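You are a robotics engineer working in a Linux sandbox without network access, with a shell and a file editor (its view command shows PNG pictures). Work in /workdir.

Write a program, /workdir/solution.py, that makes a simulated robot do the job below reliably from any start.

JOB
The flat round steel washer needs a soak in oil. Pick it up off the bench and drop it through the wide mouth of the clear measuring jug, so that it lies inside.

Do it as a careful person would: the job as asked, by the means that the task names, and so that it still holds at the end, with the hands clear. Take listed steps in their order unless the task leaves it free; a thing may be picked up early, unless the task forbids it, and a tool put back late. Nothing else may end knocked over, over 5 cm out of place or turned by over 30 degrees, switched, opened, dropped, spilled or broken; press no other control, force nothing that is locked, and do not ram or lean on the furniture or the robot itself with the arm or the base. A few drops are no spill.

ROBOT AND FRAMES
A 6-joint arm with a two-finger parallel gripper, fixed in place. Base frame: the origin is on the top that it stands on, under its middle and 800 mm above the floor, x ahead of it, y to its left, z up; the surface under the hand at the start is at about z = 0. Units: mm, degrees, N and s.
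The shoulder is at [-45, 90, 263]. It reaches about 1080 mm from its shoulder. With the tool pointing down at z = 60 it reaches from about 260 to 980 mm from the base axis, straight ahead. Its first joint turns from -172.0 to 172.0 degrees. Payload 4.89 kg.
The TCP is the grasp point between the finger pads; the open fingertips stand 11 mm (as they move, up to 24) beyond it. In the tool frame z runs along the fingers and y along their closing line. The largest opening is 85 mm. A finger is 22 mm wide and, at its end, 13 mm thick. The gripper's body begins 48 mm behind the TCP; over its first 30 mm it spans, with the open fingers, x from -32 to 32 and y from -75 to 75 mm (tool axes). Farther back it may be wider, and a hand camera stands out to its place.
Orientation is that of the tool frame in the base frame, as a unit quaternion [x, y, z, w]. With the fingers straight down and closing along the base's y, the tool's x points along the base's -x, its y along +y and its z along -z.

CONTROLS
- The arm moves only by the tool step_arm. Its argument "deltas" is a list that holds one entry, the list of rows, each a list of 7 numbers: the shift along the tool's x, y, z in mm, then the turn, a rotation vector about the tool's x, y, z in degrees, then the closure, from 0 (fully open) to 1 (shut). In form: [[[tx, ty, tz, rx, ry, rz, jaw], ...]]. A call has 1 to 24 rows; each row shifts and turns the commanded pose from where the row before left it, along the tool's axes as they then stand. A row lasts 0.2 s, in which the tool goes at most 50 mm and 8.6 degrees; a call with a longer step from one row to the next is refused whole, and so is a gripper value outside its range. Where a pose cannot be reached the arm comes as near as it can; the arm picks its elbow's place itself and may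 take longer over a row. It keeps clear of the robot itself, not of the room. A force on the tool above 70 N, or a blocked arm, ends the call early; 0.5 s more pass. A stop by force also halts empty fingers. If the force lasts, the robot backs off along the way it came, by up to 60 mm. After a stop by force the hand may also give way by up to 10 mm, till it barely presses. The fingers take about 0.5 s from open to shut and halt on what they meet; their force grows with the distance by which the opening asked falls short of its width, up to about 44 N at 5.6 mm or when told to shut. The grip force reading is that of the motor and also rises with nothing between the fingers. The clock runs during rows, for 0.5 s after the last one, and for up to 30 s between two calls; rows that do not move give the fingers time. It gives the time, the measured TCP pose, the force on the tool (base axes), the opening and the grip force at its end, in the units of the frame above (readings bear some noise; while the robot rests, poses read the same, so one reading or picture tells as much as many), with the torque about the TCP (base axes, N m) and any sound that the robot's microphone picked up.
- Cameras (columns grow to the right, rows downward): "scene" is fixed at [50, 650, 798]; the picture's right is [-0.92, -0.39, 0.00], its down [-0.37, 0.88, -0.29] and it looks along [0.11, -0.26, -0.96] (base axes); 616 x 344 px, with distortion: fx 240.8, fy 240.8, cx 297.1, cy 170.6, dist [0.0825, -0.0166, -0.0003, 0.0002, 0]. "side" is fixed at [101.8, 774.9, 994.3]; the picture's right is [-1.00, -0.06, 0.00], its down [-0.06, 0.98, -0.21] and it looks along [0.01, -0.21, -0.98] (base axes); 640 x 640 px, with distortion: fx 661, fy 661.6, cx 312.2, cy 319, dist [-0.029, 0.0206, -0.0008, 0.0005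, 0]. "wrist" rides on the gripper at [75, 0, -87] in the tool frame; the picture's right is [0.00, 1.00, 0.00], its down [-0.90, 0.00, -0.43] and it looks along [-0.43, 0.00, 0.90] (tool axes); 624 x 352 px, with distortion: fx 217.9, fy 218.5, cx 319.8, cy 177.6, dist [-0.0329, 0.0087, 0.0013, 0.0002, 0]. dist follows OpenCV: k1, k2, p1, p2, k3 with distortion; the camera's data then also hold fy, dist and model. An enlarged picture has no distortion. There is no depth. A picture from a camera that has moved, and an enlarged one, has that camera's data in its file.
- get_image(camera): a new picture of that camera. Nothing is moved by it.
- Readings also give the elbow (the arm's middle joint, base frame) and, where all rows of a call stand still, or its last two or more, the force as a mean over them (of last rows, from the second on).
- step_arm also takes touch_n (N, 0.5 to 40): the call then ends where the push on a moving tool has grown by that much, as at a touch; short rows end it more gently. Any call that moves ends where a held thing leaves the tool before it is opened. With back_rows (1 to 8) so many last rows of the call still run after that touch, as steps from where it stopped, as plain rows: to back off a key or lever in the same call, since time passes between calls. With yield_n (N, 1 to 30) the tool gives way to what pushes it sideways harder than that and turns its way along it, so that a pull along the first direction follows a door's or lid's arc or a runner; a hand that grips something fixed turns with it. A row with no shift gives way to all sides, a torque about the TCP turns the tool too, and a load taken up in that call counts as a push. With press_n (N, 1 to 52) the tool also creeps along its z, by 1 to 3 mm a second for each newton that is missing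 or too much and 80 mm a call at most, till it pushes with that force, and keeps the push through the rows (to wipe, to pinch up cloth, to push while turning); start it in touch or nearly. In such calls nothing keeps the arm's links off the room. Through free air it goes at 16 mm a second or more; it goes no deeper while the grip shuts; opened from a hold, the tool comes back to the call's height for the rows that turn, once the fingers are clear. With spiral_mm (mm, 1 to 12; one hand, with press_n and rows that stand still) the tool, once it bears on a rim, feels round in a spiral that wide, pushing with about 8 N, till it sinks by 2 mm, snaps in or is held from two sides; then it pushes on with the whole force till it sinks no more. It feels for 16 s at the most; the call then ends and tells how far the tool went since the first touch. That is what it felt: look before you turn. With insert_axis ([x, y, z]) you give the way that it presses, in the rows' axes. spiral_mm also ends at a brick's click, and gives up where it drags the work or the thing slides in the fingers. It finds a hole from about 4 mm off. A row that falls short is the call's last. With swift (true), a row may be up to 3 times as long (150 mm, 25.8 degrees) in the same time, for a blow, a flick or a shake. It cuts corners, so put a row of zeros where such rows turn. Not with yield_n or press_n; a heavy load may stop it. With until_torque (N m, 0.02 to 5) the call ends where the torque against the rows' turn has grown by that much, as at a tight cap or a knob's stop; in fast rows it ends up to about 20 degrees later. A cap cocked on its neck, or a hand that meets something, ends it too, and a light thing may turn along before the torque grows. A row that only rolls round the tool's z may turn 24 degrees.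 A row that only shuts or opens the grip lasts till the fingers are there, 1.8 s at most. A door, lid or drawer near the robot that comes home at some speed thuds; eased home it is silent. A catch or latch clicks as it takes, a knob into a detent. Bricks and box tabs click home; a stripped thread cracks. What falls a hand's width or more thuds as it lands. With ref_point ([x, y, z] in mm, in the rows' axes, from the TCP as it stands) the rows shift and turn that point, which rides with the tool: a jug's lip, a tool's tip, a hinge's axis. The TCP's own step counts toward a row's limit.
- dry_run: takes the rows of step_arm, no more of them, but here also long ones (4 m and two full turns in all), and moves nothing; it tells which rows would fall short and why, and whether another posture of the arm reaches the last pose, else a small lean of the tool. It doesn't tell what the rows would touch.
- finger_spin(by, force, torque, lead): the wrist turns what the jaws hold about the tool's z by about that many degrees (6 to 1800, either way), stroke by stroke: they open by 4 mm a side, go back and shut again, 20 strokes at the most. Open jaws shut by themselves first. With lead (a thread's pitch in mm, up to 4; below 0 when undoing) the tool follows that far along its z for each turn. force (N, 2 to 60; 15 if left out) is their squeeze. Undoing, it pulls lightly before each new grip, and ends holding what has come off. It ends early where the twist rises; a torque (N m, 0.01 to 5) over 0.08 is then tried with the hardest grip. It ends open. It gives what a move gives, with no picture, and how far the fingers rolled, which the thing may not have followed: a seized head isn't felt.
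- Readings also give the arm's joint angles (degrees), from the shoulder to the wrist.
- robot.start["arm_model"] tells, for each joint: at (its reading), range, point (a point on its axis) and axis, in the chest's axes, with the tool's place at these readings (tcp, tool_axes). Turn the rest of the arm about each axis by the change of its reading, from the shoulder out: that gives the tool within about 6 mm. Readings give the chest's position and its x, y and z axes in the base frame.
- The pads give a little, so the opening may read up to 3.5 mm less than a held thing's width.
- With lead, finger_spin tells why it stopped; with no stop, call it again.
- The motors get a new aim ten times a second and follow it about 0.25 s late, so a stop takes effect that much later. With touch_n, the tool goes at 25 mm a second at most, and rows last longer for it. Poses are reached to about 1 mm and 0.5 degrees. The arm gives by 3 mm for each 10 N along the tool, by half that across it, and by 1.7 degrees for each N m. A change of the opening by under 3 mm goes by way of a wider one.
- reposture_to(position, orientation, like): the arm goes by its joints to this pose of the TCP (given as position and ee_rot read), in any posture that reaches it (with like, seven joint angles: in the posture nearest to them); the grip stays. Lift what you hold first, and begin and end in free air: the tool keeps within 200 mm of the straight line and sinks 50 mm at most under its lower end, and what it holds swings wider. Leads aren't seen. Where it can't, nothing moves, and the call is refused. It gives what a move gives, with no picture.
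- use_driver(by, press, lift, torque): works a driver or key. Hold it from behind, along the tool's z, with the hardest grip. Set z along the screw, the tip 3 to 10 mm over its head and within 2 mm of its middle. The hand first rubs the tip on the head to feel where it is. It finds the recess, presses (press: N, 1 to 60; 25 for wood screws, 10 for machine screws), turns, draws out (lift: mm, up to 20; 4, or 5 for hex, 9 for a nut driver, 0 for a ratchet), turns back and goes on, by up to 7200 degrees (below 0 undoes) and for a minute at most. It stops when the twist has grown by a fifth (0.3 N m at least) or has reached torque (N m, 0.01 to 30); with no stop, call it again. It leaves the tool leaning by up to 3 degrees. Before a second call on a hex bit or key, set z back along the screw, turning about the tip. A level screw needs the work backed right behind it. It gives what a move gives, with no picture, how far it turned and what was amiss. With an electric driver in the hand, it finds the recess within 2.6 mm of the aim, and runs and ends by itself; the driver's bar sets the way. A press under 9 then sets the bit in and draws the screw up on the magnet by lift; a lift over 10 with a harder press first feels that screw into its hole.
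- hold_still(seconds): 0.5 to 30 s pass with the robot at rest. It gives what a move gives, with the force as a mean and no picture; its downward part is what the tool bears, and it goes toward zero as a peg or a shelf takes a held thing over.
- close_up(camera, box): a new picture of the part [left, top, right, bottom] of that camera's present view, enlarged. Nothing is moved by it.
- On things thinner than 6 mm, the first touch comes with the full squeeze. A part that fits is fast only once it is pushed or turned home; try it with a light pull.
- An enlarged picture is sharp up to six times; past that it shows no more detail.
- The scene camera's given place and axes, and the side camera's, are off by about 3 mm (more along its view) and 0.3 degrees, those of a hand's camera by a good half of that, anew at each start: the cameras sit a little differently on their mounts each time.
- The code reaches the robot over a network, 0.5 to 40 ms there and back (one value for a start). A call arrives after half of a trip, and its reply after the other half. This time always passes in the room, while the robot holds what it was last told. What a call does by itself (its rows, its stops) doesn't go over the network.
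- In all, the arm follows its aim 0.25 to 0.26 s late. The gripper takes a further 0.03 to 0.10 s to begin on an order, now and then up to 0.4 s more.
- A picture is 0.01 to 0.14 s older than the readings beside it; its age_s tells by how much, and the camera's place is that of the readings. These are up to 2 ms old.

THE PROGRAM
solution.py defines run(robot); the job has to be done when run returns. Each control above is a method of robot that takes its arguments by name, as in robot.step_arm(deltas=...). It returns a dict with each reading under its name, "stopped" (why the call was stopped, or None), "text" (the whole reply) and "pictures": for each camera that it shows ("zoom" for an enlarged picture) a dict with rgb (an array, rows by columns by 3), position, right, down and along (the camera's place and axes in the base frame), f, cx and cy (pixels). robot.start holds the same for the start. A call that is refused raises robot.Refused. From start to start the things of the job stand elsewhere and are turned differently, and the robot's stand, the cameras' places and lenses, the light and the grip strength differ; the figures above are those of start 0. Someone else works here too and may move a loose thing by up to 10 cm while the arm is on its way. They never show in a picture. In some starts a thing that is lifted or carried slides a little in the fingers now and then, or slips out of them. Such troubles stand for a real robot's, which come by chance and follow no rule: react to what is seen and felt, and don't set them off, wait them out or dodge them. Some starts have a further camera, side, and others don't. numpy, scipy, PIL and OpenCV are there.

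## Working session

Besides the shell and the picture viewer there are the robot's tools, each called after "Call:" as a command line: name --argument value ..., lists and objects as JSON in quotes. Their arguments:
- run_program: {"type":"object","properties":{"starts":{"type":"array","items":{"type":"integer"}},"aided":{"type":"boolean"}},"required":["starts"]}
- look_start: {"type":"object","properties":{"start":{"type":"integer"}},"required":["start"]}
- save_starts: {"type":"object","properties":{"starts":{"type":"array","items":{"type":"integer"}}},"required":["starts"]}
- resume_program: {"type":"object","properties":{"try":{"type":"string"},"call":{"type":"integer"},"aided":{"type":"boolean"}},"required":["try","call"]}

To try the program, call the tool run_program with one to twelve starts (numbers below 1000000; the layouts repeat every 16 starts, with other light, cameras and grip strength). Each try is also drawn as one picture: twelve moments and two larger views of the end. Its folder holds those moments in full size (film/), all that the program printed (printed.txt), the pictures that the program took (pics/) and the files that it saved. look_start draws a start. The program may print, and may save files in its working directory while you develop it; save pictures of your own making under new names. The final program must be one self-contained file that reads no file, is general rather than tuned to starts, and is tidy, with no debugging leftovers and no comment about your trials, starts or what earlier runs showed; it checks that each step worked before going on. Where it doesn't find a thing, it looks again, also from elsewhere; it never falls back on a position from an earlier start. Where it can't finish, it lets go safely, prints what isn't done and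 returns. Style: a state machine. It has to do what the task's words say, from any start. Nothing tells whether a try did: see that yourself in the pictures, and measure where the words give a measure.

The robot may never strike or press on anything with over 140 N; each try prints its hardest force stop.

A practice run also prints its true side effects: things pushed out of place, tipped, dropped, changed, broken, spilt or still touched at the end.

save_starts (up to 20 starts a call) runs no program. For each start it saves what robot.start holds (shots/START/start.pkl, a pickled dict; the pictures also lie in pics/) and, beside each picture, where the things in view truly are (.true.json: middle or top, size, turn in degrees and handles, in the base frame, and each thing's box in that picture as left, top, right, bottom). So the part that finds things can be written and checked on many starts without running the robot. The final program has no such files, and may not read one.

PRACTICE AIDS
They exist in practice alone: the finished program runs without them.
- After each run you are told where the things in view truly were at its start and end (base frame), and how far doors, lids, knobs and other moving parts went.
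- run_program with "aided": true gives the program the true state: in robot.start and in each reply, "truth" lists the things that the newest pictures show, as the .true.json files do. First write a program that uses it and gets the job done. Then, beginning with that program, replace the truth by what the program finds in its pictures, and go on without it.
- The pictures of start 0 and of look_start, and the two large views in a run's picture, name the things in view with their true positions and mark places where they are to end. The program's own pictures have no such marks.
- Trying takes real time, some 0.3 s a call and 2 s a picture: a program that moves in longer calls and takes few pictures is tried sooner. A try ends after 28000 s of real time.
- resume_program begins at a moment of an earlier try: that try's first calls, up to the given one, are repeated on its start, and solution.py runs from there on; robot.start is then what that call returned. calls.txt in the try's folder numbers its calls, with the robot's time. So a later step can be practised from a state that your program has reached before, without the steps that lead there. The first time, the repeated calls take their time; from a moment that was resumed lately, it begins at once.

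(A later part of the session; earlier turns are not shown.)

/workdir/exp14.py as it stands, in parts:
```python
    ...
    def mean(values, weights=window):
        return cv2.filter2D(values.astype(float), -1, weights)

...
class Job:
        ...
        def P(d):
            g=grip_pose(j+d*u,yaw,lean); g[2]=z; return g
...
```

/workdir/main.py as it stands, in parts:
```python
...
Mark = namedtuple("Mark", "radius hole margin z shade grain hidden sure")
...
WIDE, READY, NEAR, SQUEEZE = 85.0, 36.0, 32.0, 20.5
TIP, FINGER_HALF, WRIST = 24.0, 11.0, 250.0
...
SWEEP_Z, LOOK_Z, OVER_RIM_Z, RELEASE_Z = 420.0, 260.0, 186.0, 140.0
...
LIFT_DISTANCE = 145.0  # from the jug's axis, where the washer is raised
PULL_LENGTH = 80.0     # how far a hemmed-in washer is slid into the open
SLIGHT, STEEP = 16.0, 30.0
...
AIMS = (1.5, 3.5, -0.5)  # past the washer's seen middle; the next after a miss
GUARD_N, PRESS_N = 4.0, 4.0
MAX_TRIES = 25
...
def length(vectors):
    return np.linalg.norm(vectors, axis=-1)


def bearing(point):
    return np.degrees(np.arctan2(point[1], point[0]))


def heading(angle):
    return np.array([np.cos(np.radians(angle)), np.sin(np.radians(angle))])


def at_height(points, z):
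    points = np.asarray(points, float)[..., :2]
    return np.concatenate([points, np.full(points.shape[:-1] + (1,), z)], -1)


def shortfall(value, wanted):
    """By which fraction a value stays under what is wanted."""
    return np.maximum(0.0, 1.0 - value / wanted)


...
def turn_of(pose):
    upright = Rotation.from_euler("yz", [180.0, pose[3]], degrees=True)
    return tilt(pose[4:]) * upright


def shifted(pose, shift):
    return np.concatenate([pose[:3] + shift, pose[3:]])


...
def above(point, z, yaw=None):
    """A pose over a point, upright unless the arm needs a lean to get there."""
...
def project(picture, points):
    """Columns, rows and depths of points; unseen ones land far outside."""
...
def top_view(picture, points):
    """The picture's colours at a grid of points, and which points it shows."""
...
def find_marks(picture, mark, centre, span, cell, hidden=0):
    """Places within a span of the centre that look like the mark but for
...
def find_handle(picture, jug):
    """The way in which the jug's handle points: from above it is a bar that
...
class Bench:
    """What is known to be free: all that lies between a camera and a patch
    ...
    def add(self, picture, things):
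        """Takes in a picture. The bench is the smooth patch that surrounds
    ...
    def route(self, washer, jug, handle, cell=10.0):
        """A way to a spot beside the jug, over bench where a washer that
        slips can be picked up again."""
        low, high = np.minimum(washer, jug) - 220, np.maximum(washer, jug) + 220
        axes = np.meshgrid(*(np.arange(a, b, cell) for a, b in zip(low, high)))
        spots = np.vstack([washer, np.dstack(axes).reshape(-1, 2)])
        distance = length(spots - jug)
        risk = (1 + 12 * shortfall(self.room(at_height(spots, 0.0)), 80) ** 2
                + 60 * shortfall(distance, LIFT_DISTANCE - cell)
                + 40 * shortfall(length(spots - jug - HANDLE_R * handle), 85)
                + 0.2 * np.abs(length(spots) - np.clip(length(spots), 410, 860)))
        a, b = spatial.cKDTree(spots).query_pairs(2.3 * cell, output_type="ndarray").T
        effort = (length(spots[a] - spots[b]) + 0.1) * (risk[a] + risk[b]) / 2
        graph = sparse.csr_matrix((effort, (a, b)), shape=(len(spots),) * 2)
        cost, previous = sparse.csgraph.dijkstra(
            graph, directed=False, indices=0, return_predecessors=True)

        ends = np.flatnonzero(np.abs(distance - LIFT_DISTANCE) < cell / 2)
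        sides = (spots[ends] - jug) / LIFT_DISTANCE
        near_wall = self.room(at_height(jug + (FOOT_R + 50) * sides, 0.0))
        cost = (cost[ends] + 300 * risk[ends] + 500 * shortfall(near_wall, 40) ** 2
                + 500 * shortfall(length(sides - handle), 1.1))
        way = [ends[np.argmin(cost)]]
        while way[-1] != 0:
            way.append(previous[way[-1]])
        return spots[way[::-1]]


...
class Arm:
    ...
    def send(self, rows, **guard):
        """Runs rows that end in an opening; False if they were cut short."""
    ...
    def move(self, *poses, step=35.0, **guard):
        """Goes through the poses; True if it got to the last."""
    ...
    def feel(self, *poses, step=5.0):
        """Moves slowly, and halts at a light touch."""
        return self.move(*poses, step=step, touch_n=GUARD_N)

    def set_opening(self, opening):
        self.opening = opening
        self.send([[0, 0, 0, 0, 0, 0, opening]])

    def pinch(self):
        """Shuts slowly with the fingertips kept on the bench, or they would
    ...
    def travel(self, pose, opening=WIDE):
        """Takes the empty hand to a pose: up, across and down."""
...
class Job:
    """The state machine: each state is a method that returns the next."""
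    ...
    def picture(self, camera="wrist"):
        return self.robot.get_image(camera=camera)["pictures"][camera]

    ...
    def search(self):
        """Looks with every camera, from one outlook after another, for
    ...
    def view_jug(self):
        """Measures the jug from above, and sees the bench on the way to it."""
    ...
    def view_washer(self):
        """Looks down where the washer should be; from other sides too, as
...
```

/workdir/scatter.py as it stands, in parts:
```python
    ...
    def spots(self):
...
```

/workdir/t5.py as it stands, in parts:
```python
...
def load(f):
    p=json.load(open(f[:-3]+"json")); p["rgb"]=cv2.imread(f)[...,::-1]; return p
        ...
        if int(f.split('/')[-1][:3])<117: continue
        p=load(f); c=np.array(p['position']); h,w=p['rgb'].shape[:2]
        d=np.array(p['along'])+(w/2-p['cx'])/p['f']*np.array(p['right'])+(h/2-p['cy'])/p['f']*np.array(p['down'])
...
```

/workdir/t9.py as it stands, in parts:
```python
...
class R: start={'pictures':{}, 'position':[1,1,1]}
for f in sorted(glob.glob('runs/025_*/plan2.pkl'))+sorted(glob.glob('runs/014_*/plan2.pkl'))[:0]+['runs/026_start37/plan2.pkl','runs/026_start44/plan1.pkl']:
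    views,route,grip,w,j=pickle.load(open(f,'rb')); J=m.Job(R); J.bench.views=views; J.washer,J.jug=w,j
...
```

Call:
run_program --starts '[38,47,10]' --aided true

```text
start 38: the program ran to its end; ended at 137 s after 170 calls; force stops 0; side effects: none; picture: runs/031_start38/film.png
truly, at the start (base frame, mm): washer middle [30.0, 850.0, 1.0], turned 91.0 degrees; measuring jug middle [305.0, 821.0, 73.0], turned 107.0 degrees
truly, at the end (base frame, mm): washer middle [160.0, 514.0, 12.0], turned -79.0 degrees; measuring jug middle [305.0, 821.0, 73.0], turned 107.0 degrees; lid thumb screw middle [315.0, 485.0, 69.0], turned -94.0 degrees; module lid middle [265.0, 570.0, 70.0], turned -94.0 degrees; lid thumb screw middle [204.0, 493.0, 69.0], turned -94.0 degrees; lid thumb screw middle [327.0, 647.0, 69.0], turned -94.0 degrees; lid thumb screw middle [215.0, 655.0, 69.0], turned -94.0 degrees; electronic module middle [253.0, 571.0, 30.0], turned -94.0 degrees; red nest clamp middle [310.0, 121.0, 222.0], turned to 95.0 degrees (shut -2.0, open 95.0); ink pad middle [510.0, 485.0, 8.0], turned -90.0 degrees
truly, parts that move: left bench drawer slides from 0 (shut) to 360 (open) mm: 0 at the start, 0 to 0 on the way, 0 at the end; red nest clamp turns from -2 (shut) to 95 (open) degrees: 95 at the start, 95 to 95 on the way, 95 at the end; bench scale tare button slides from 0 (shut) to 2 (open) mm: -0 at the start, -0 to -0 on the way, -0 at the end; contact pins slides from 0 (shut) to 2 (open) mm: -0 at the start, -0 to -0 on the way, -0 at the end
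Not done: the washer is not known to be in the jug (washer not found).

start 47: the program ran to its end; ended at 462 s after 277 calls; force stops 1, the hardest at 70 N; side effects: none; picture: runs/031_start47/film.png
truly, at the start (base frame, mm): washer middle [409.0, 503.0, 1.0], turned -33.0 degrees; measuring jug middle [809.0, 376.0, 73.0], turned -167.0 degrees
truly, at the end (base frame, mm): washer middle [827.0, 379.0, 5.0], turned 103.0 degrees; measuring jug middle [808.0, 378.0, 73.0], turned -170.0 degrees; lid thumb screw middle [892.0, 234.0, 69.0], turned -111.0 degrees; lid thumb screw middle [997.0, 194.0, 69.0], turned -111.0 degrees; module lid middle [916.0, 138.0, 70.0], turned -111.0 degrees; lid thumb screw middle [834.0, 82.0, 69.0], turned -111.0 degrees; electronic module middle [904.0, 142.0, 30.0], turned -111.0 degrees; lid thumb screw middle [618.0, 155.0, 69.0], turned -139.0 degrees; lid thumb screw middle [545.0, 240.0, 69.0], turned -139.0 degrees; lid thumb screw middle [939.0, 42.0, 69.0], turned -111.0 degrees; module lid middle [520.0, 144.0, 70.0], turned -139.0 degrees
truly, parts that move: left bench drawer slides from 0 (shut) to 360 (open) mm: 0 at the start, 0 to 0 on the way, 0 at the end; contact pins slides from 0 (shut) to 2 (open) mm: -0 at the start, -0 to -0 on the way, -0 at the end
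Done: the washer lies in the jug.

start 10: the program ran to its end; ended at 326 s after 320 calls; force stops 1, the hardest at 70 N; side effects: none; picture: runs/031_start10/film.png
truly, at the start (base frame, mm): washer middle [-1.0, 431.0, 1.0], turned -114.0 degrees; measuring jug middle [143.0, 914.0, 73.0], turned 135.0 degrees; lid thumb screw middle [153.0, 443.0, 69.0], turned -94.0 degrees; lid thumb screw middle [265.0, 435.0, 69.0], turned -94.0 degrees; module lid middle [215.0, 520.0, 70.0], turned -94.0 degrees; lid thumb screw middle [165.0, 605.0, 69.0], turned -94.0 degrees; red nest clamp middle [260.0, 71.0, 222.0], turned to 95.0 degrees (shut -2.0, open 95.0); lid thumb screw middle [277.0, 597.0, 69.0], turned -94.0 degrees; electronic module middle [203.0, 521.0, 30.0], turned -94.0 degrees
truly, at the end (base frame, mm): washer middle [182.0, 618.0, 11.0], turned 58.0 degrees; measuring jug middle [143.0, 914.0, 73.0], turned 135.0 degrees; red nest clamp middle [260.0, 71.0, 222.0], turned to 95.0 degrees (shut -2.0, open 95.0); bench scale middle [510.0, 250.0, 9.0], turned -90.0 degrees; bench scale tare button middle [422.0, 189.0, 19.0], slid to -0.0 (shut 0.0, open 2.0)
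truly, parts that move: red nest clamp turns from -2 (shut) to 95 (open) degrees: 95 at the start, 95 to 95 on the way, 95 at the end; left bench drawer slides from 0 (shut) to 360 (open) mm: 0 at the start, 0 to 0 on the way, 0 at the end; bench scale tare button slides from 0 (shut) to 2 (open) mm: -0 at the start, -0 to -0 on the way, -0 at the end; contact pins slides from 0 (shut) to 2 (open) mm: -0 at the start, -0 to -0 on the way, -0 at the end
Not done: the washer is not known to be in the jug (washer not found).
```

```bash
cd /workdir && tail -n 30 runs/031_*/events.txt; python3 brief.py 'runs/031_*' | sed 's/ end \[[^]]*\]//; s/\]\[[-0-9,]*\] the force on/]F/g; s/\]\[[-0-9,]*\] the held thin/]H/g' | cut -c1-150
```

```text
==> runs/031_start10/events.txt <==
gland aim [113. 479.] from z67 lies ([70.0, 481.0, 1.0], 180) d jug 429
   fetched after tries 1
near aim [ -1. 310.] from z34 lies ([1.0, 311.0, 1.0], 0) d jug 610
   fetched after tries 2

==> runs/031_start38/events.txt <==
gland aim [164. 514.] from z65 lies ([160.0, 514.0, 12.0], 90) d jug 329

==> runs/031_start47/events.txt <==
gland aim [457. 223.] from z66 lies ([443.0, 233.0, 1.0], 180) d jug 409
   fetched after tries 1
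near aim [195. 241.] from z34 lies ([192.0, 239.0, 1.0], 180) d jug 648
   fetched after tries 2
wall aim [564. 265.] from z67 lies ([563.0, 266.0, 1.0], 180) d jug 286
   fetched after tries 1
gland aim [464. 230.] from z66 lies ([452.0, 244.0, 1.0], 0) d jug 397
   fetched after tries 1
handle aim [743. 322.] from z124 lies ([745.0, 322.0, 1.0], 0) d jug 99
   fetched after tries 2
bolt aim [443. 352.] from z33 lies ([442.0, 354.0, 1.0], 0) d jug 384
   fetched after tries 1
gland aim [467. 237.] from z66 lies ([468.0, 237.0, 1.0], 0) d jug 384
   fetched after tries 3
== runs/031_start10
searcht0 J[154,901] W[-1,427] 
 G [0,426,24,-19,-0,0] grasp w24.0 f8.4 carry>vie W[69,477] 
 G [67,477,24,171,0,-0] grasp w23.4 f8.9 STOP[70,477,143]H carry>rec W[71,415] 
 G [72,416,24,60,-0,-0] STOP[72,416,23]H STOP[72,416,23]H grasp w23.6 f3.5 carry>vie W[0,306] 
 G [-3,302,26,230,10,12] grasp w24.0 f11.1 pull>vie W[2,384] 
 G [2,386,24,99,0,-0] grasp w23.5 f8.4 STOP[180,633,126]Hthud carry>rec WNone>search searcht231 J[153,902] WNone>search STOP[163,329,271][-0,-0,0] out
== runs/031_start38
searcht0 J[310,806] W[31,847] 
 G [30,849,24,117,0,-0] STOP[30,851,25]H grasp w24.1 f15.5 carry>vie WNone>search searcht132
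== runs/031_start47
searcht0 J[825,379] W[409,502] 
 G [410,501,24,-39,-0,0] grasp w23.5 f10.8 carry>vie W[441,233] 
 G [442,232,24,-42,-0,0] grasp w23.9 f8.8 carry>vie W[191,239] 
 G [186,238,26,191,15,3] STOP[187,243,26]H grasp w23.8 f4.9 pull>vie W[240,285] 
 G [241,284,24,-40,-0,0] grasp w23.4 f7.5 carry>vie W[562,266] 
 G [561,264,24,-114,0,0] grasp w23.7 f8.7 carry>vie W[450,244] 
 G [451,243,24,-41,-0,0] grasp w23.9 f11.2 STOP[744,321,123]F carry>vie W[743,322] 
 G [743,321,26,83,-3,-29] grasp w21.8 f3.5 pull>vie W[744,261] 
 G [745,261,24,-20,-0,0] grasp w23.0 f8.4 carry>vie W[441,353] 
 G [442,352,24,-61,-0,0] grasp w24.0 f11.6 carry>vie W[466,237] 
 G [467,235,24,-63,-0,0] STOP[467,236,59]F  reach>view_w W[466,237] 
 G [464,240,24,-53,-0,0] grasp w21.3 f1.6 W[466,237] 
 G [464,238,24,-43,-0,0] grasp w23.9 f11.4 carry>dro drop>vie(thud) W[827,380]>finish
```

```bash
cd /workdir
cat > t10.py <<'EOF'
import glob,json,cv2,numpy as np,main as M,sys
from t5 import load
rows=[]
for d,w,first in (('runs/031_start38',[160,514,12],30),('runs/031_start10',[182,618,11],150)):
    ims=[]
    for f in sorted(glob.glob(d+'/pics/*_wrist.png')+glob.glob(d+'/pics/*_s*e.png')):
        n=int(f.split('/')[-1][:3])
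        if n<first or len(ims)>=10: continue
        p=load(f); u,v,z=M.project(p,np.array(w,float))
        if not(10<u<p['rgb'].shape[1]-10 and 10<v<p['rgb'].shape[0]-10): continue
        im=cv2.getRectSubPix(np.ascontiguousarray(p['rgb'][...,::-1]),(60,60),(float(u),float(v))); im=cv2.resize(im,None,fx=3,fy=3,interpolation=cv2.INTER_CUBIC)
        cv2.putText(im,f.split('/')[-1][:-4]+' %d'%p['position'][2],(2,12),0,.45,(0,255,255),1); ims.append(im)
    while len(ims)<10: ims.append(ims[0]*0)
    rows.append(np.hstack(ims))
cv2.imwrite('v/a.png',np.vstack(rows))
EOF
ls runs/031_start10/pics/*wrist.png | sed 's/.*\///' | tr '\n' ' '; grep -n 'carry->\|search->\|view_washer->s' runs/031_start10/log.txt | cut -c1-60 | tail -5; python3 t10.py
```

```text
000_wrist.png 001_wrist.png 007_wrist.png 010_wrist.png 012_wrist.png 021_wrist.png 028_wrist.png 041_wrist.png 045_wrist.png 054_wrist.png 068_wrist.png 072_wrist.png 078_wrist.png 098_wrist.png 102_wrist.png 109_wrist.png 123_wrist.png 131_wrist.png 149_wrist.png 151_wrist.png 155_wrist.png 157_wrist.png 170_wrist.png 183_wrist.png 194_wrist.png 203_wrist.png 207_wrist.png 209_wrist.png 211_wrist.png 215_wrist.png 216_wrist.png 229_wrist.png 242_wrist.png 254_wrist.png 266_wrist.png 278_wrist.png 291_wrist.png 304_wrist.png 317_wrist.png 328_wrist.png 339_wrist.png 79:carry->recover t196 pose[180.9, 633.8, 126.5, 85.6, 0.2, 
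85:view_washer->search t211 pose[181.7, 633.9, 259.6, -46.2,
126:search->view_jug t231 pose[-149.8, 580.6, 423.8, 104.5, 
133:view_washer->search t254 pose[164.3, 329.8, 260.2, -56.3
256:search->finish t321 pose[580.4, 148.8, 420.6, 14.2, -19.
```

View /workdir/v/a.png

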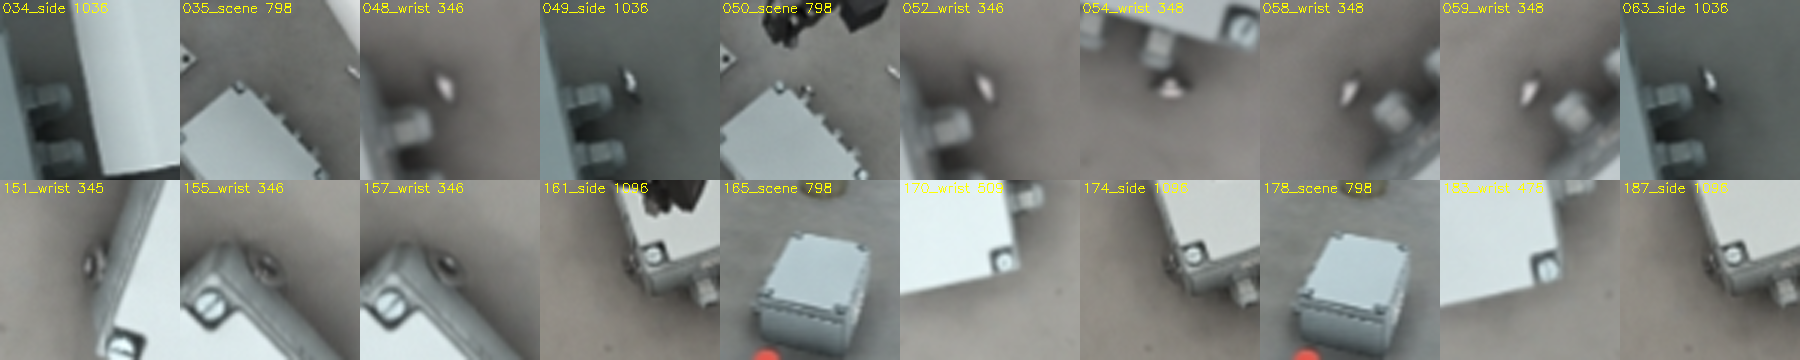

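```bash
cd /workdir && cat > t11.py <<'EOF'
import pickle,glob,numpy as np,main as m,cv2
from scipy import ndimage
ims=[]
for f in sorted(glob.glob('runs/025_*/plan2.pkl')):
    views,route,grip,w,j=pickle.load(open(f,'rb')); b=m.Bench(); b.views=views; h=m.find_handle(views[0][0],j)
    new=b.route(w,j,h)
    c=j; a=np.arange(-360,360,2.); P=np.dstack(np.meshgrid(c[0]+a,c[1]-a))
    room=b.room(m.at_height(P.reshape(-1,2),0)).reshape(P.shape[:2])
    im=np.zeros(P.shape[:2]+(3,))
    for p,_ in views:
        v,s=m.top_view(p,m.at_height(P,0)); u,vv,_=m.project(p,m.at_height(P,0)); s&=(vv<195)|(im.sum(2)==0); im[s]=v[s]
    im=im[:,:,::-1].astype(np.uint8).copy()
    cv2.drawContours(im,cv2.findContours((room>0).astype(np.uint8),cv2.RETR_LIST,cv2.CHAIN_APPROX_NONE)[0],-1,(0,0,255),1)
    q=lambda p:(int((p[0]-c[0]+360)/2),int((360-(p[1]-c[1]))/2))
    for R,col in ((route,(255,0,0)),(new,(0,255,0))):
        for p,p2 in zip(R,R[1:]): cv2.line(im,q(p),q(p2),col,1)
        cv2.circle(im,q(R[-1]),4,col,-1)
    cv2.line(im,q(j),q(j+100*h),(0,255,255),1); cv2.putText(im,f[9:16],(3,12),0,.45,(0,255,255),1); ims.append(im)
cv2.imwrite('v/a.png',np.vstack([np.hstack(ims[i:i+5]) for i in range(0,len(ims),5)]))
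EOF
python3 t11.py
```

```text
(no output)
```

View /workdir/v/a.png

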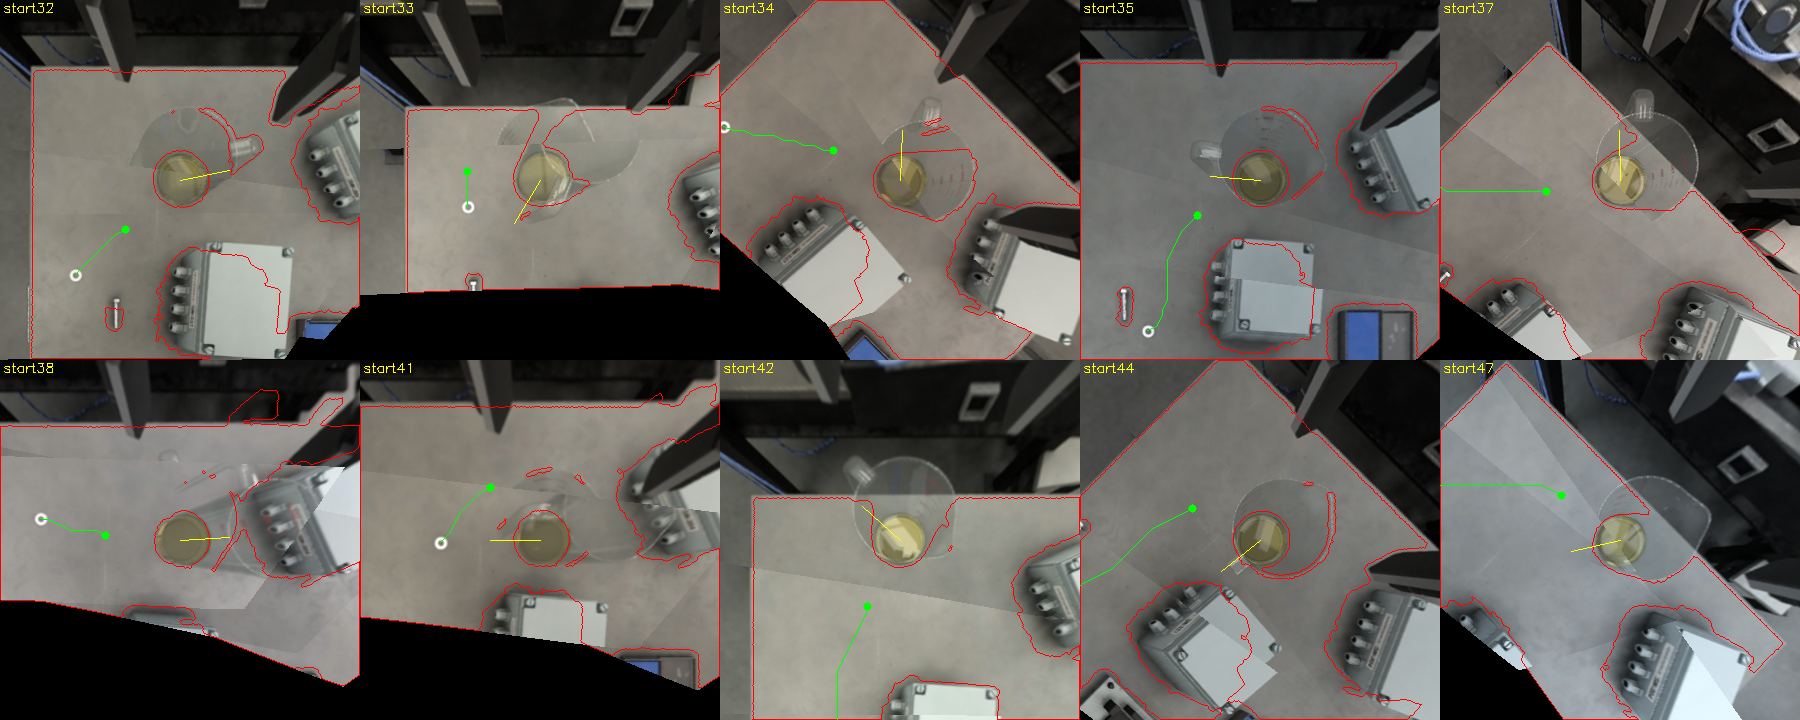

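```bash
cd /workdir && python3 - <<'EOF'
s=open('main.py').read()
a=s.index('        sides = (spots[ends] - jug) / LIFT_DISTANCE'); b=s.index('        way = [ends[np.argmin(cost)]]')
s=s[:a]+'''        bounces = np.vstack([far * heading(np.arange(0, 360, 15)).T for far in BOUNCES])
        trapped = [np.mean(self.room(at_height(spot + bounces, 0.0)) < 20)
                   for spot in spots[ends]]
        by_handle = shortfall(length((spots[ends] - jug) / LIFT_DISTANCE - handle), 1.1)
        cost = cost[ends] + 300 * risk[ends] + 6000 * np.array(trapped) + 500 * by_handle
'''+s[b:]
s=s.replace('''PULL_LENGTH = 80.0 ''','''BOUNCES = (45, 85, 125)  # how far it may jump if it slips there
PULL_LENGTH = 80.0 ''')
open('main.py','w').write(s)
EOF
python3 t11.py; for s in 47 10; do grep -v '^    ' runs/031_start$s/log.txt | grep -B1 -A1 'stop.*force on' | grep -B1 -E '^(grasp|pull|carry|drop|view)' | grep -v '^--' | sed 's/washer\[.*//' | cut -c1-130; done; grep -n -v -E 'step_arm|close_up' runs/031_start38/calls.txt | sed -n 8,24p | tr '\n' ' '
```

```text
   stop [187.0, 243.3, 25.9] [1.0, 1.5, 0.8] stopped in row 6: the force on t 
grasp->pull t116 pose[187.0, 243.3, 25.9, 191.7, 15.6, 3.2] w23.8 f4.9 
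reach->grasp t223 pose[451.2, 243.5, 23.0, -41.7, -0.0, 0.3] w36.1 f0.0 
grasp->carry t227 pose[451.3, 243.2, 23.8, -41.5, 0.0, 0.0] w23.9 f11.2 
   stop [744.8, 321.7, 123.5] [-0.8, -0.4, 2.0] stopped in row 15: the force on  
carry->view_washer t244 pose[744.0, 322.6, 259.8, 23.7, 0.0, 0.0] w84.9 f0.1 
   stop [2.0, 386.6, 24.2] [-0.9, 0.0, 1.1] stopped in row 15: the force on  
grasp->carry t184 pose[2.1, 386.9, 23.9, 99.9, 0.0, 0.0] w23.5 f8.4 
28:28 31.5 s get_image 29:29 31.5 s get_image 30:30 31.6 s get_image 40:40 53.8 s get_image 41:41 53.8 s get_image 42:42 53.9 s get_image 44:44 54.7 s get_image 46:46 58.6 s get_image 49:49 65.8 s get_image 50:50 65.9 s get_image 54:54 67.5 s get_image 58:58 69.0 s get_image 64:64 76.8 s get_image 66:66 77.9 s get_image 70:70 79.4 s get_image 75:75 82.0 s get_image 76:76 83.0 s get_image 
```

View /workdir/v/a.png

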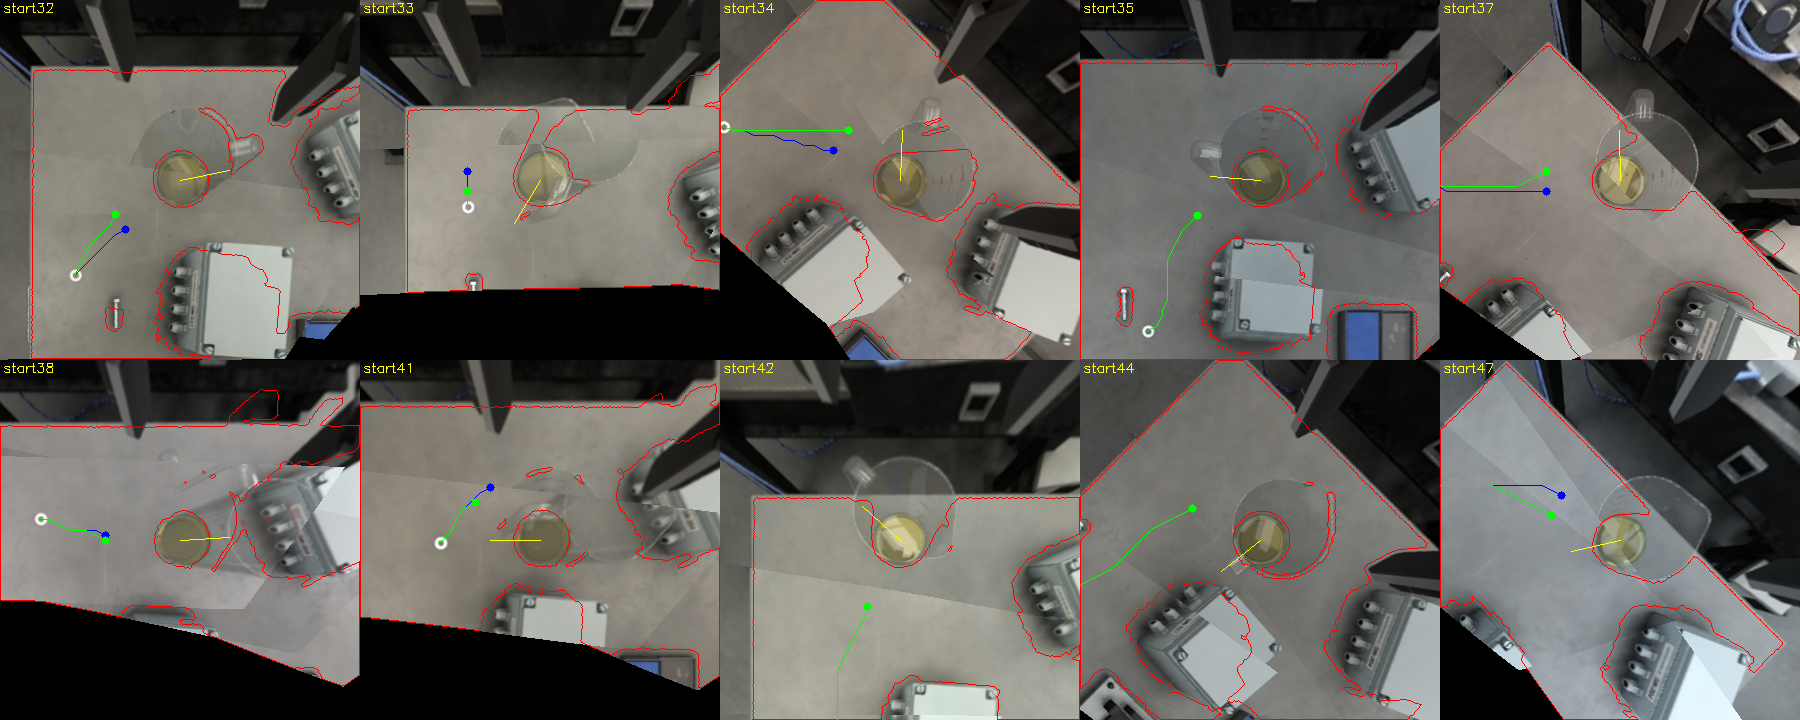

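```bash
cd /workdir && sed -i 's/^GUARD_N, PRESS_N = 4.0, 4.0/GUARD_N, PRESS_N = 4.0, 3.5/' main.py && cp main.py main_v4.py && cat > exp19.py <<'EOF'

def run(robot):
    import pickle
    job = Job(robot); arm = job.arm; out = []
    for c in ('wrist', 'side'):
        T = [t for t in robot.get_image(camera=c)['truth'] if t['name'] == 'washer']
        if T: print(T[0]['centre'], T[0]['tilt'], T[0]['yaw'])
EOF
cat main.py exp19.py > solution.py
```

```text
(no output)
```

Call:
resume_program --try "031_start38" --call 44 --aided true

```text
start 38: the program ran to its end; ended at 60 s after 2 calls; force stops 0; side effects: none; picture: runs/032_start38/film.png
truly, at the start (base frame, mm): washer middle [30.0, 850.0, 1.0], turned 91.0 degrees; measuring jug middle [305.0, 821.0, 73.0], turned 107.0 degrees
truly, at the end (base frame, mm): washer middle [141.0, 506.0, 1.0], turned -113.0 degrees; measuring jug middle [305.0, 821.0, 73.0], turned 107.0 degrees; lid thumb screw middle [204.0, 493.0, 69.0], turned -94.0 degrees; module lid middle [265.0, 570.0, 70.0], turned -94.0 degrees; lid thumb screw middle [215.0, 655.0, 69.0], turned -94.0 degrees; lid thumb screw middle [315.0, 485.0, 69.0], turned -94.0 degrees; electronic module middle [253.0, 571.0, 30.0], turned -94.0 degrees; lid thumb screw middle [327.0, 647.0, 69.0], turned -94.0 degrees; bolt middle [40.0, 604.0, 9.0], turned -90.0 degrees; left bench drawer middle [70.0, 550.0, -125.0], slid to 0.0 (shut 0.0, open 360.0); ink pad middle [510.0, 485.0, 8.0], turned -90.0 degrees; red nest clamp middle [310.0, 121.0, 222.0], turned to 95.0 degrees (shut -2.0, open 95.0)
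truly, parts that move: left bench drawer slides from 0 (shut) to 360 (open) mm: 0 at the start, 0 to 0 on the way, 0 at the end; red nest clamp turns from -2 (shut) to 95 (open) degrees: 95 at the start, 95 to 95 on the way, 95 at the end; bench scale tare button slides from 0 (shut) to 2 (open) mm: -0 at the start, -0 to -0 on the way, -0 at the end
[141.0, 506.0, 1.0] 180 -113.0
[141.0, 506.0, 1.0] 180 -113.0
```

```bash
cd /workdir && python3 - <<'EOF'
s=open('main.py').read()
def rep(a,b):
    global s
    assert s.count(a)==1,(s.count(a),a)
    s=s.replace(a,b)
open('main.py','w').write(s)
EOF
cat > stand.py <<'EOF'


# ---- harness (development only): set the washer on its rim
def stand_up(job, say, attempts=12):
    arm, robot = job.arm, job.robot
    def truth(): return [t for t in robot.get_image(camera='wrist')['truth'] if t['name'] == 'washer'][0]
    def pose_at(spot, z, yaw, lean, corner):
        pose = np.array([0., 0, 0, yaw, *(-lean * heading(yaw))])
        return shifted(pose, np.array([*spot, z]) - turn_of(pose).apply([corner, 0, TIP]))
    home = job.washer.copy(); w = home; rng = np.random.default_rng(len(job.bench.views))
    for i in range(attempts):
        arm.travel(above(w, OVER_RIM_Z), READY); t = truth(); w = np.array(t['centre'][:2]); say('washer', t['centre'], t['tilt'], t['yaw'])
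        if 70 < t['tilt'] < 110: return w
        yaw = bearing(w) + rng.uniform(-25, 25); A, B = -50, 40
        arm.move(pose_at(w, 120, yaw, A, -11), step=15); arm.feel(pose_at(w, 8, yaw, A, -11)); arm.move(pose_at(w, -8, yaw, A, -11), step=1.5, touch_n=3.)
        z = (arm.pose[:3] + turn_of(arm.pose).apply([-11, 0, TIP]))[2]; arm.pinch(); say('  corner z %.1f' % z, arm.reading['grip_width'])
        if arm.holding:
            arm.move(pose_at(w, 40, yaw, A, -11), step=8)
            arm.move(*(pose_at(home, 40, yaw, a, -11) for a in np.linspace(A, B, 7)), step=8)
            arm.move(pose_at(home, 8, yaw, B, -11), step=1.5, touch_n=2.); say('  set', arm.holding, (arm.pose[:3] + turn_of(arm.pose).apply([-11, 0, TIP]))[2].round(1))
            if arm.holding: w = home
            arm.send([[0] * 6 + [g] for g in np.linspace(22, 30, 10)])
        arm.set_opening(READY); arm.move(shifted(arm.pose, [0, 0, 100]), step=10)
EOF
cat > exp20.py <<'EOF'

def run(robot):
    job = Job(robot); out = open('events.txt', 'w')
    say = lambda *a: print(*a, file=out, flush=True)
    job.search(); job.view_jug(); job.view_washer()
    w = stand_up(job, say)
    if w is not None:
        import pickle; P = []
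        for off in ([0, 0], [60, 30], [-50, -80]):
            for tw in (0, 120, -120):
                job.arm.travel(above(w + off, LOOK_Z, bearing(w) + tw)); P.append(dict(job.picture()))
        pickle.dump((P, w, job.bench.views), open('stand.pkl', 'wb'))
EOF
cat main.py stand.py exp20.py > solution.py
```

```text
(no output)
```

Call:
run_program --starts '[33]' --aided true

```text
start 33: the program ran to its end; ended at 289 s after 135 calls; force stops 0; side effects: none; picture: runs/033_start33/film.png
truly, at the start (base frame, mm): washer middle [-20.0, 744.0, 1.0], turned 11.0 degrees; measuring jug middle [118.0, 785.0, 73.0], turned -114.0 degrees
truly, at the end (base frame, mm): washer middle [-20.0, 744.0, 1.0], turned 11.0 degrees; measuring jug middle [118.0, 785.0, 73.0], turned -114.0 degrees; bolt middle [-10.0, 571.0, 9.0], turned -90.0 degrees; lid thumb screw middle [165.0, 555.0, 69.0], turned -94.0 degrees; lid thumb screw middle [277.0, 547.0, 69.0], turned -94.0 degrees; module lid middle [215.0, 470.0, 70.0], turned -94.0 degrees; electronic module middle [203.0, 471.0, 30.0], turned -94.0 degrees; left bench drawer middle [20.0, 450.0, -125.0], slid to 0.0 (shut 0.0, open 360.0); lid thumb screw middle [153.0, 393.0, 69.0], turned -94.0 degrees; lid thumb screw middle [416.0, 796.0, 69.0], turned -66.0 degrees; lid thumb screw middle [265.0, 385.0, 69.0], turned -94.0 degrees
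truly, parts that move: left bench drawer slides from 0 (shut) to 360 (open) mm: 0 at the start, 0 to 0 on the way, 0 at the end
```

```bash
cd /workdir && cat runs/033_*/events.txt | head -40
```

```text
washer [-20.0, 744.0, 1.0] 0 11.0
  corner z 34.9 20.3
washer [-20.0, 744.0, 1.0] 0 11.0
  corner z 62.9 20.9
washer [-20.0, 744.0, 1.0] 0 11.0
  corner z 82.1 20.8
washer [-20.0, 744.0, 1.0] 0 11.0
  corner z 70.9 20.5
washer [-20.0, 744.0, 1.0] 0 11.0
  corner z 109.0 20.6
washer [-20.0, 744.0, 1.0] 0 11.0
  corner z 93.6 20.2
washer [-20.0, 744.0, 1.0] 0 11.0
  corner z 76.5 20.6
washer [-20.0, 744.0, 1.0] 0 11.0
  corner z 89.3 20.9
washer [-20.0, 744.0, 1.0] 0 11.0
  corner z 53.3 20.6
washer [-20.0, 744.0, 1.0] 0 11.0
  corner z 20.0 20.6
washer [-20.0, 744.0, 1.0] 0 11.0
  corner z 62.2 20.5
washer [-20.0, 744.0, 1.0] 0 11.0
  corner z 4.3 21.2
```

Call:
run_program --starts '[14]' --aided true

```text
start 14: the program ran to its end; ended at 90 s after 52 calls; force stops 0; side effects: none; picture: runs/034_start14/film.png
truly, at the start (base frame, mm): washer middle [17.0, 536.0, 1.0], turned -84.0 degrees; measuring jug middle [151.0, 895.0, 73.0], turned -134.0 degrees; lid thumb screw middle [165.0, 605.0, 69.0], turned -94.0 degrees; lid thumb screw middle [154.0, 443.0, 69.0], turned -94.0 degrees; module lid middle [215.0, 520.0, 70.0], turned -94.0 degrees; bolt middle [-134.0, 500.0, 9.0], turned -90.0 degrees; lid thumb screw middle [277.0, 597.0, 69.0], turned -94.0 degrees
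truly, at the end (base frame, mm): washer middle [17.0, 534.0, 12.0], turned 163.0 degrees; measuring jug middle [151.0, 895.0, 73.0], turned -134.0 degrees; lid thumb screw middle [154.0, 443.0, 69.0], turned -94.0 degrees; bolt middle [-134.0, 500.0, 9.0], turned -90.0 degrees; lid thumb screw middle [165.0, 605.0, 69.0], turned -94.0 degrees; module lid middle [215.0, 520.0, 70.0], turned -94.0 degrees; electronic module middle [203.0, 521.0, 30.0], turned -94.0 degrees; lid thumb screw middle [265.0, 435.0, 69.0], turned -94.0 degrees; lid thumb screw middle [277.0, 597.0, 69.0], turned -94.0 degrees; left bench drawer middle [20.0, 500.0, -125.0], slid to 0.0 (shut 0.0, open 360.0)
truly, parts that move: left bench drawer slides from 0 (shut) to 360 (open) mm: 0 at the start, 0 to 0 on the way, 0 at the end; contact pins slides from 0 (shut) to 2 (open) mm: -0 at the start, -0 to -0 on the way, -0 at the end
```

```bash
cd /workdir && cat runs/034_*/events.txt | head -40
```

```text
washer [17.0, 536.0, 1.0] 0 -84.0
  corner z -0.8 23.9
  set True 14.3
washer [17.0, 534.0, 12.0] 90 163.0
```

```bash
cd /workdir
cat > t12.py <<'EOF'
import pickle,glob,numpy as np,cv2,main as M
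from t5 import load
P,w,views=pickle.load(open('runs/034_start14/stand.pkl','rb')); b=M.Bench(); b.views=views
cases=[(p,w,b) for p in P]
v2=pickle.load(open('runs/031_start38/plan2.pkl','rb'))[0]
for n in (48,52,54,58):
    p=load('runs/031_start38/pics/%03d_wrist.png'%n); b2=M.Bench(); b2.views=list(v2); b2.add(p,[(M.WASHER,np.array([140.,514]))]); cases.append((p,np.array([160.,514]),b2))
ims=[]
for p,w,b in cases:
    u,v,z=M.project(p,M.at_height(w,12)); ims.append(cv2.resize(cv2.getRectSubPix(np.ascontiguousarray(p['rgb'][...,::-1]),(40,40),(float(u),float(v))),None,fx=3.5,fy=3.5,interpolation=cv2.INTER_CUBIC))
cv2.imwrite('v/a.png',np.hstack(ims))
neg=[]
for f in sorted(glob.glob('runs/025_*/plan2.pkl'))+sorted(glob.glob('runs/031_*/plan2.pkl')):
    views,route,grip,w,j=pickle.load(open(f,'rb')); b=M.Bench(); b.views=views
    neg+=[(p,w,b,route[-1],f[5:16]) for p,_ in views]
for rad,mar in ((3,7),(3,10),(4,9)):
    G=M.Mark(rad,0,mar,23,'bright',1.,0,.5); pos=[]
    for p,w,b in cases:
        h=[(s,pl) for s,pl in M.find_marks(p,G,w,30,1.)]
        pos.append('%.2f/%.0f/r%.0f'%(h[0][0],M.length(h[0][1]-w),b.room(M.at_height([h[0][1]],0))[0]) if h else '-')
    N=[]
    for p,w,b,c,n in neg:
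        N+=[(round(float(s),2),n,pl.round().tolist(),int(b.room(M.at_height([pl],0))[0])) for s,pl in M.find_marks(p,G,c,200,1.) if M.length(pl-w)>25 and b.room(M.at_height([pl],0))[0]>5]
    print(rad,mar,*pos); print('   neg',len(neg),len(N),sorted(N)[::-1][:7])
EOF
python3 t12.py
```

```text
3 7 0.70/2/r92 0.75/4/r89 0.71/0/r93 0.78/3/r91 0.57/4/r89 0.67/1/r92 0.56/1/r92 0.70/3/r90 0.63/2/r95 0.78/4/r-15 0.75/4/r-16 0.60/2/r-12 0.70/2/r-12
   neg 52 71 [(0.66, '025_start32', [75.0, 577.0], 19), (0.63, '031_start47', [763.0, 426.0], 25), (0.63, '025_start32', [77.0, 579.0], 22), (0.6, '031_start47', [762.0, 376.0], 8), (0.6, '025_start32', [188.0, 761.0], 8), (0.59, '025_start44', [656.0, 470.0], 49), (0.59, '025_start44', [633.0, 317.0], 18)]
3 10 0.66/2/r92 0.69/4/r89 0.67/0/r93 0.73/3/r91 0.49/4/r89 0.63/1/r92 0.47/1/r92 0.67/3/r90 0.62/2/r95 0.73/4/r-15 0.69/4/r-16 0.53/2/r-12 0.64/1/r-13
   neg 52 18 [(0.61, '025_start32', [74.0, 577.0], 19), (0.59, '025_start32', [77.0, 578.0], 21), (0.54, '031_start47', [765.0, 375.0], 6), (0.53, '031_start47', [763.0, 426.0], 25), (0.52, '025_start44', [632.0, 318.0], 18), (0.51, '031_start47', [762.0, 401.0], 13), (0.5, '031_start47', [761.0, 376.0], 9)]
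4 9 0.73/2/r92 0.74/4/r89 0.68/0/r93 0.75/4/r90 0.54/5/r88 0.68/1/r92 0.51/1/r92 0.68/4/r89 0.66/2/r95 0.78/4/r-15 0.72/4/r-16 0.59/2/r-12 0.67/2/r-12
   neg 52 44 [(0.68, '025_start32', [77.0, 578.0], 21), (0.67, '025_start32', [74.0, 577.0], 19), (0.63, '031_start47', [765.0, 375.0], 6), (0.59, '031_start47', [702.0, 619.0], 7), (0.58, '031_start47', [702.0, 614.0], 10), (0.57, '031_start47', [762.0, 376.0], 8), (0.55, '031_start47', [763.0, 425.0], 24)]
```

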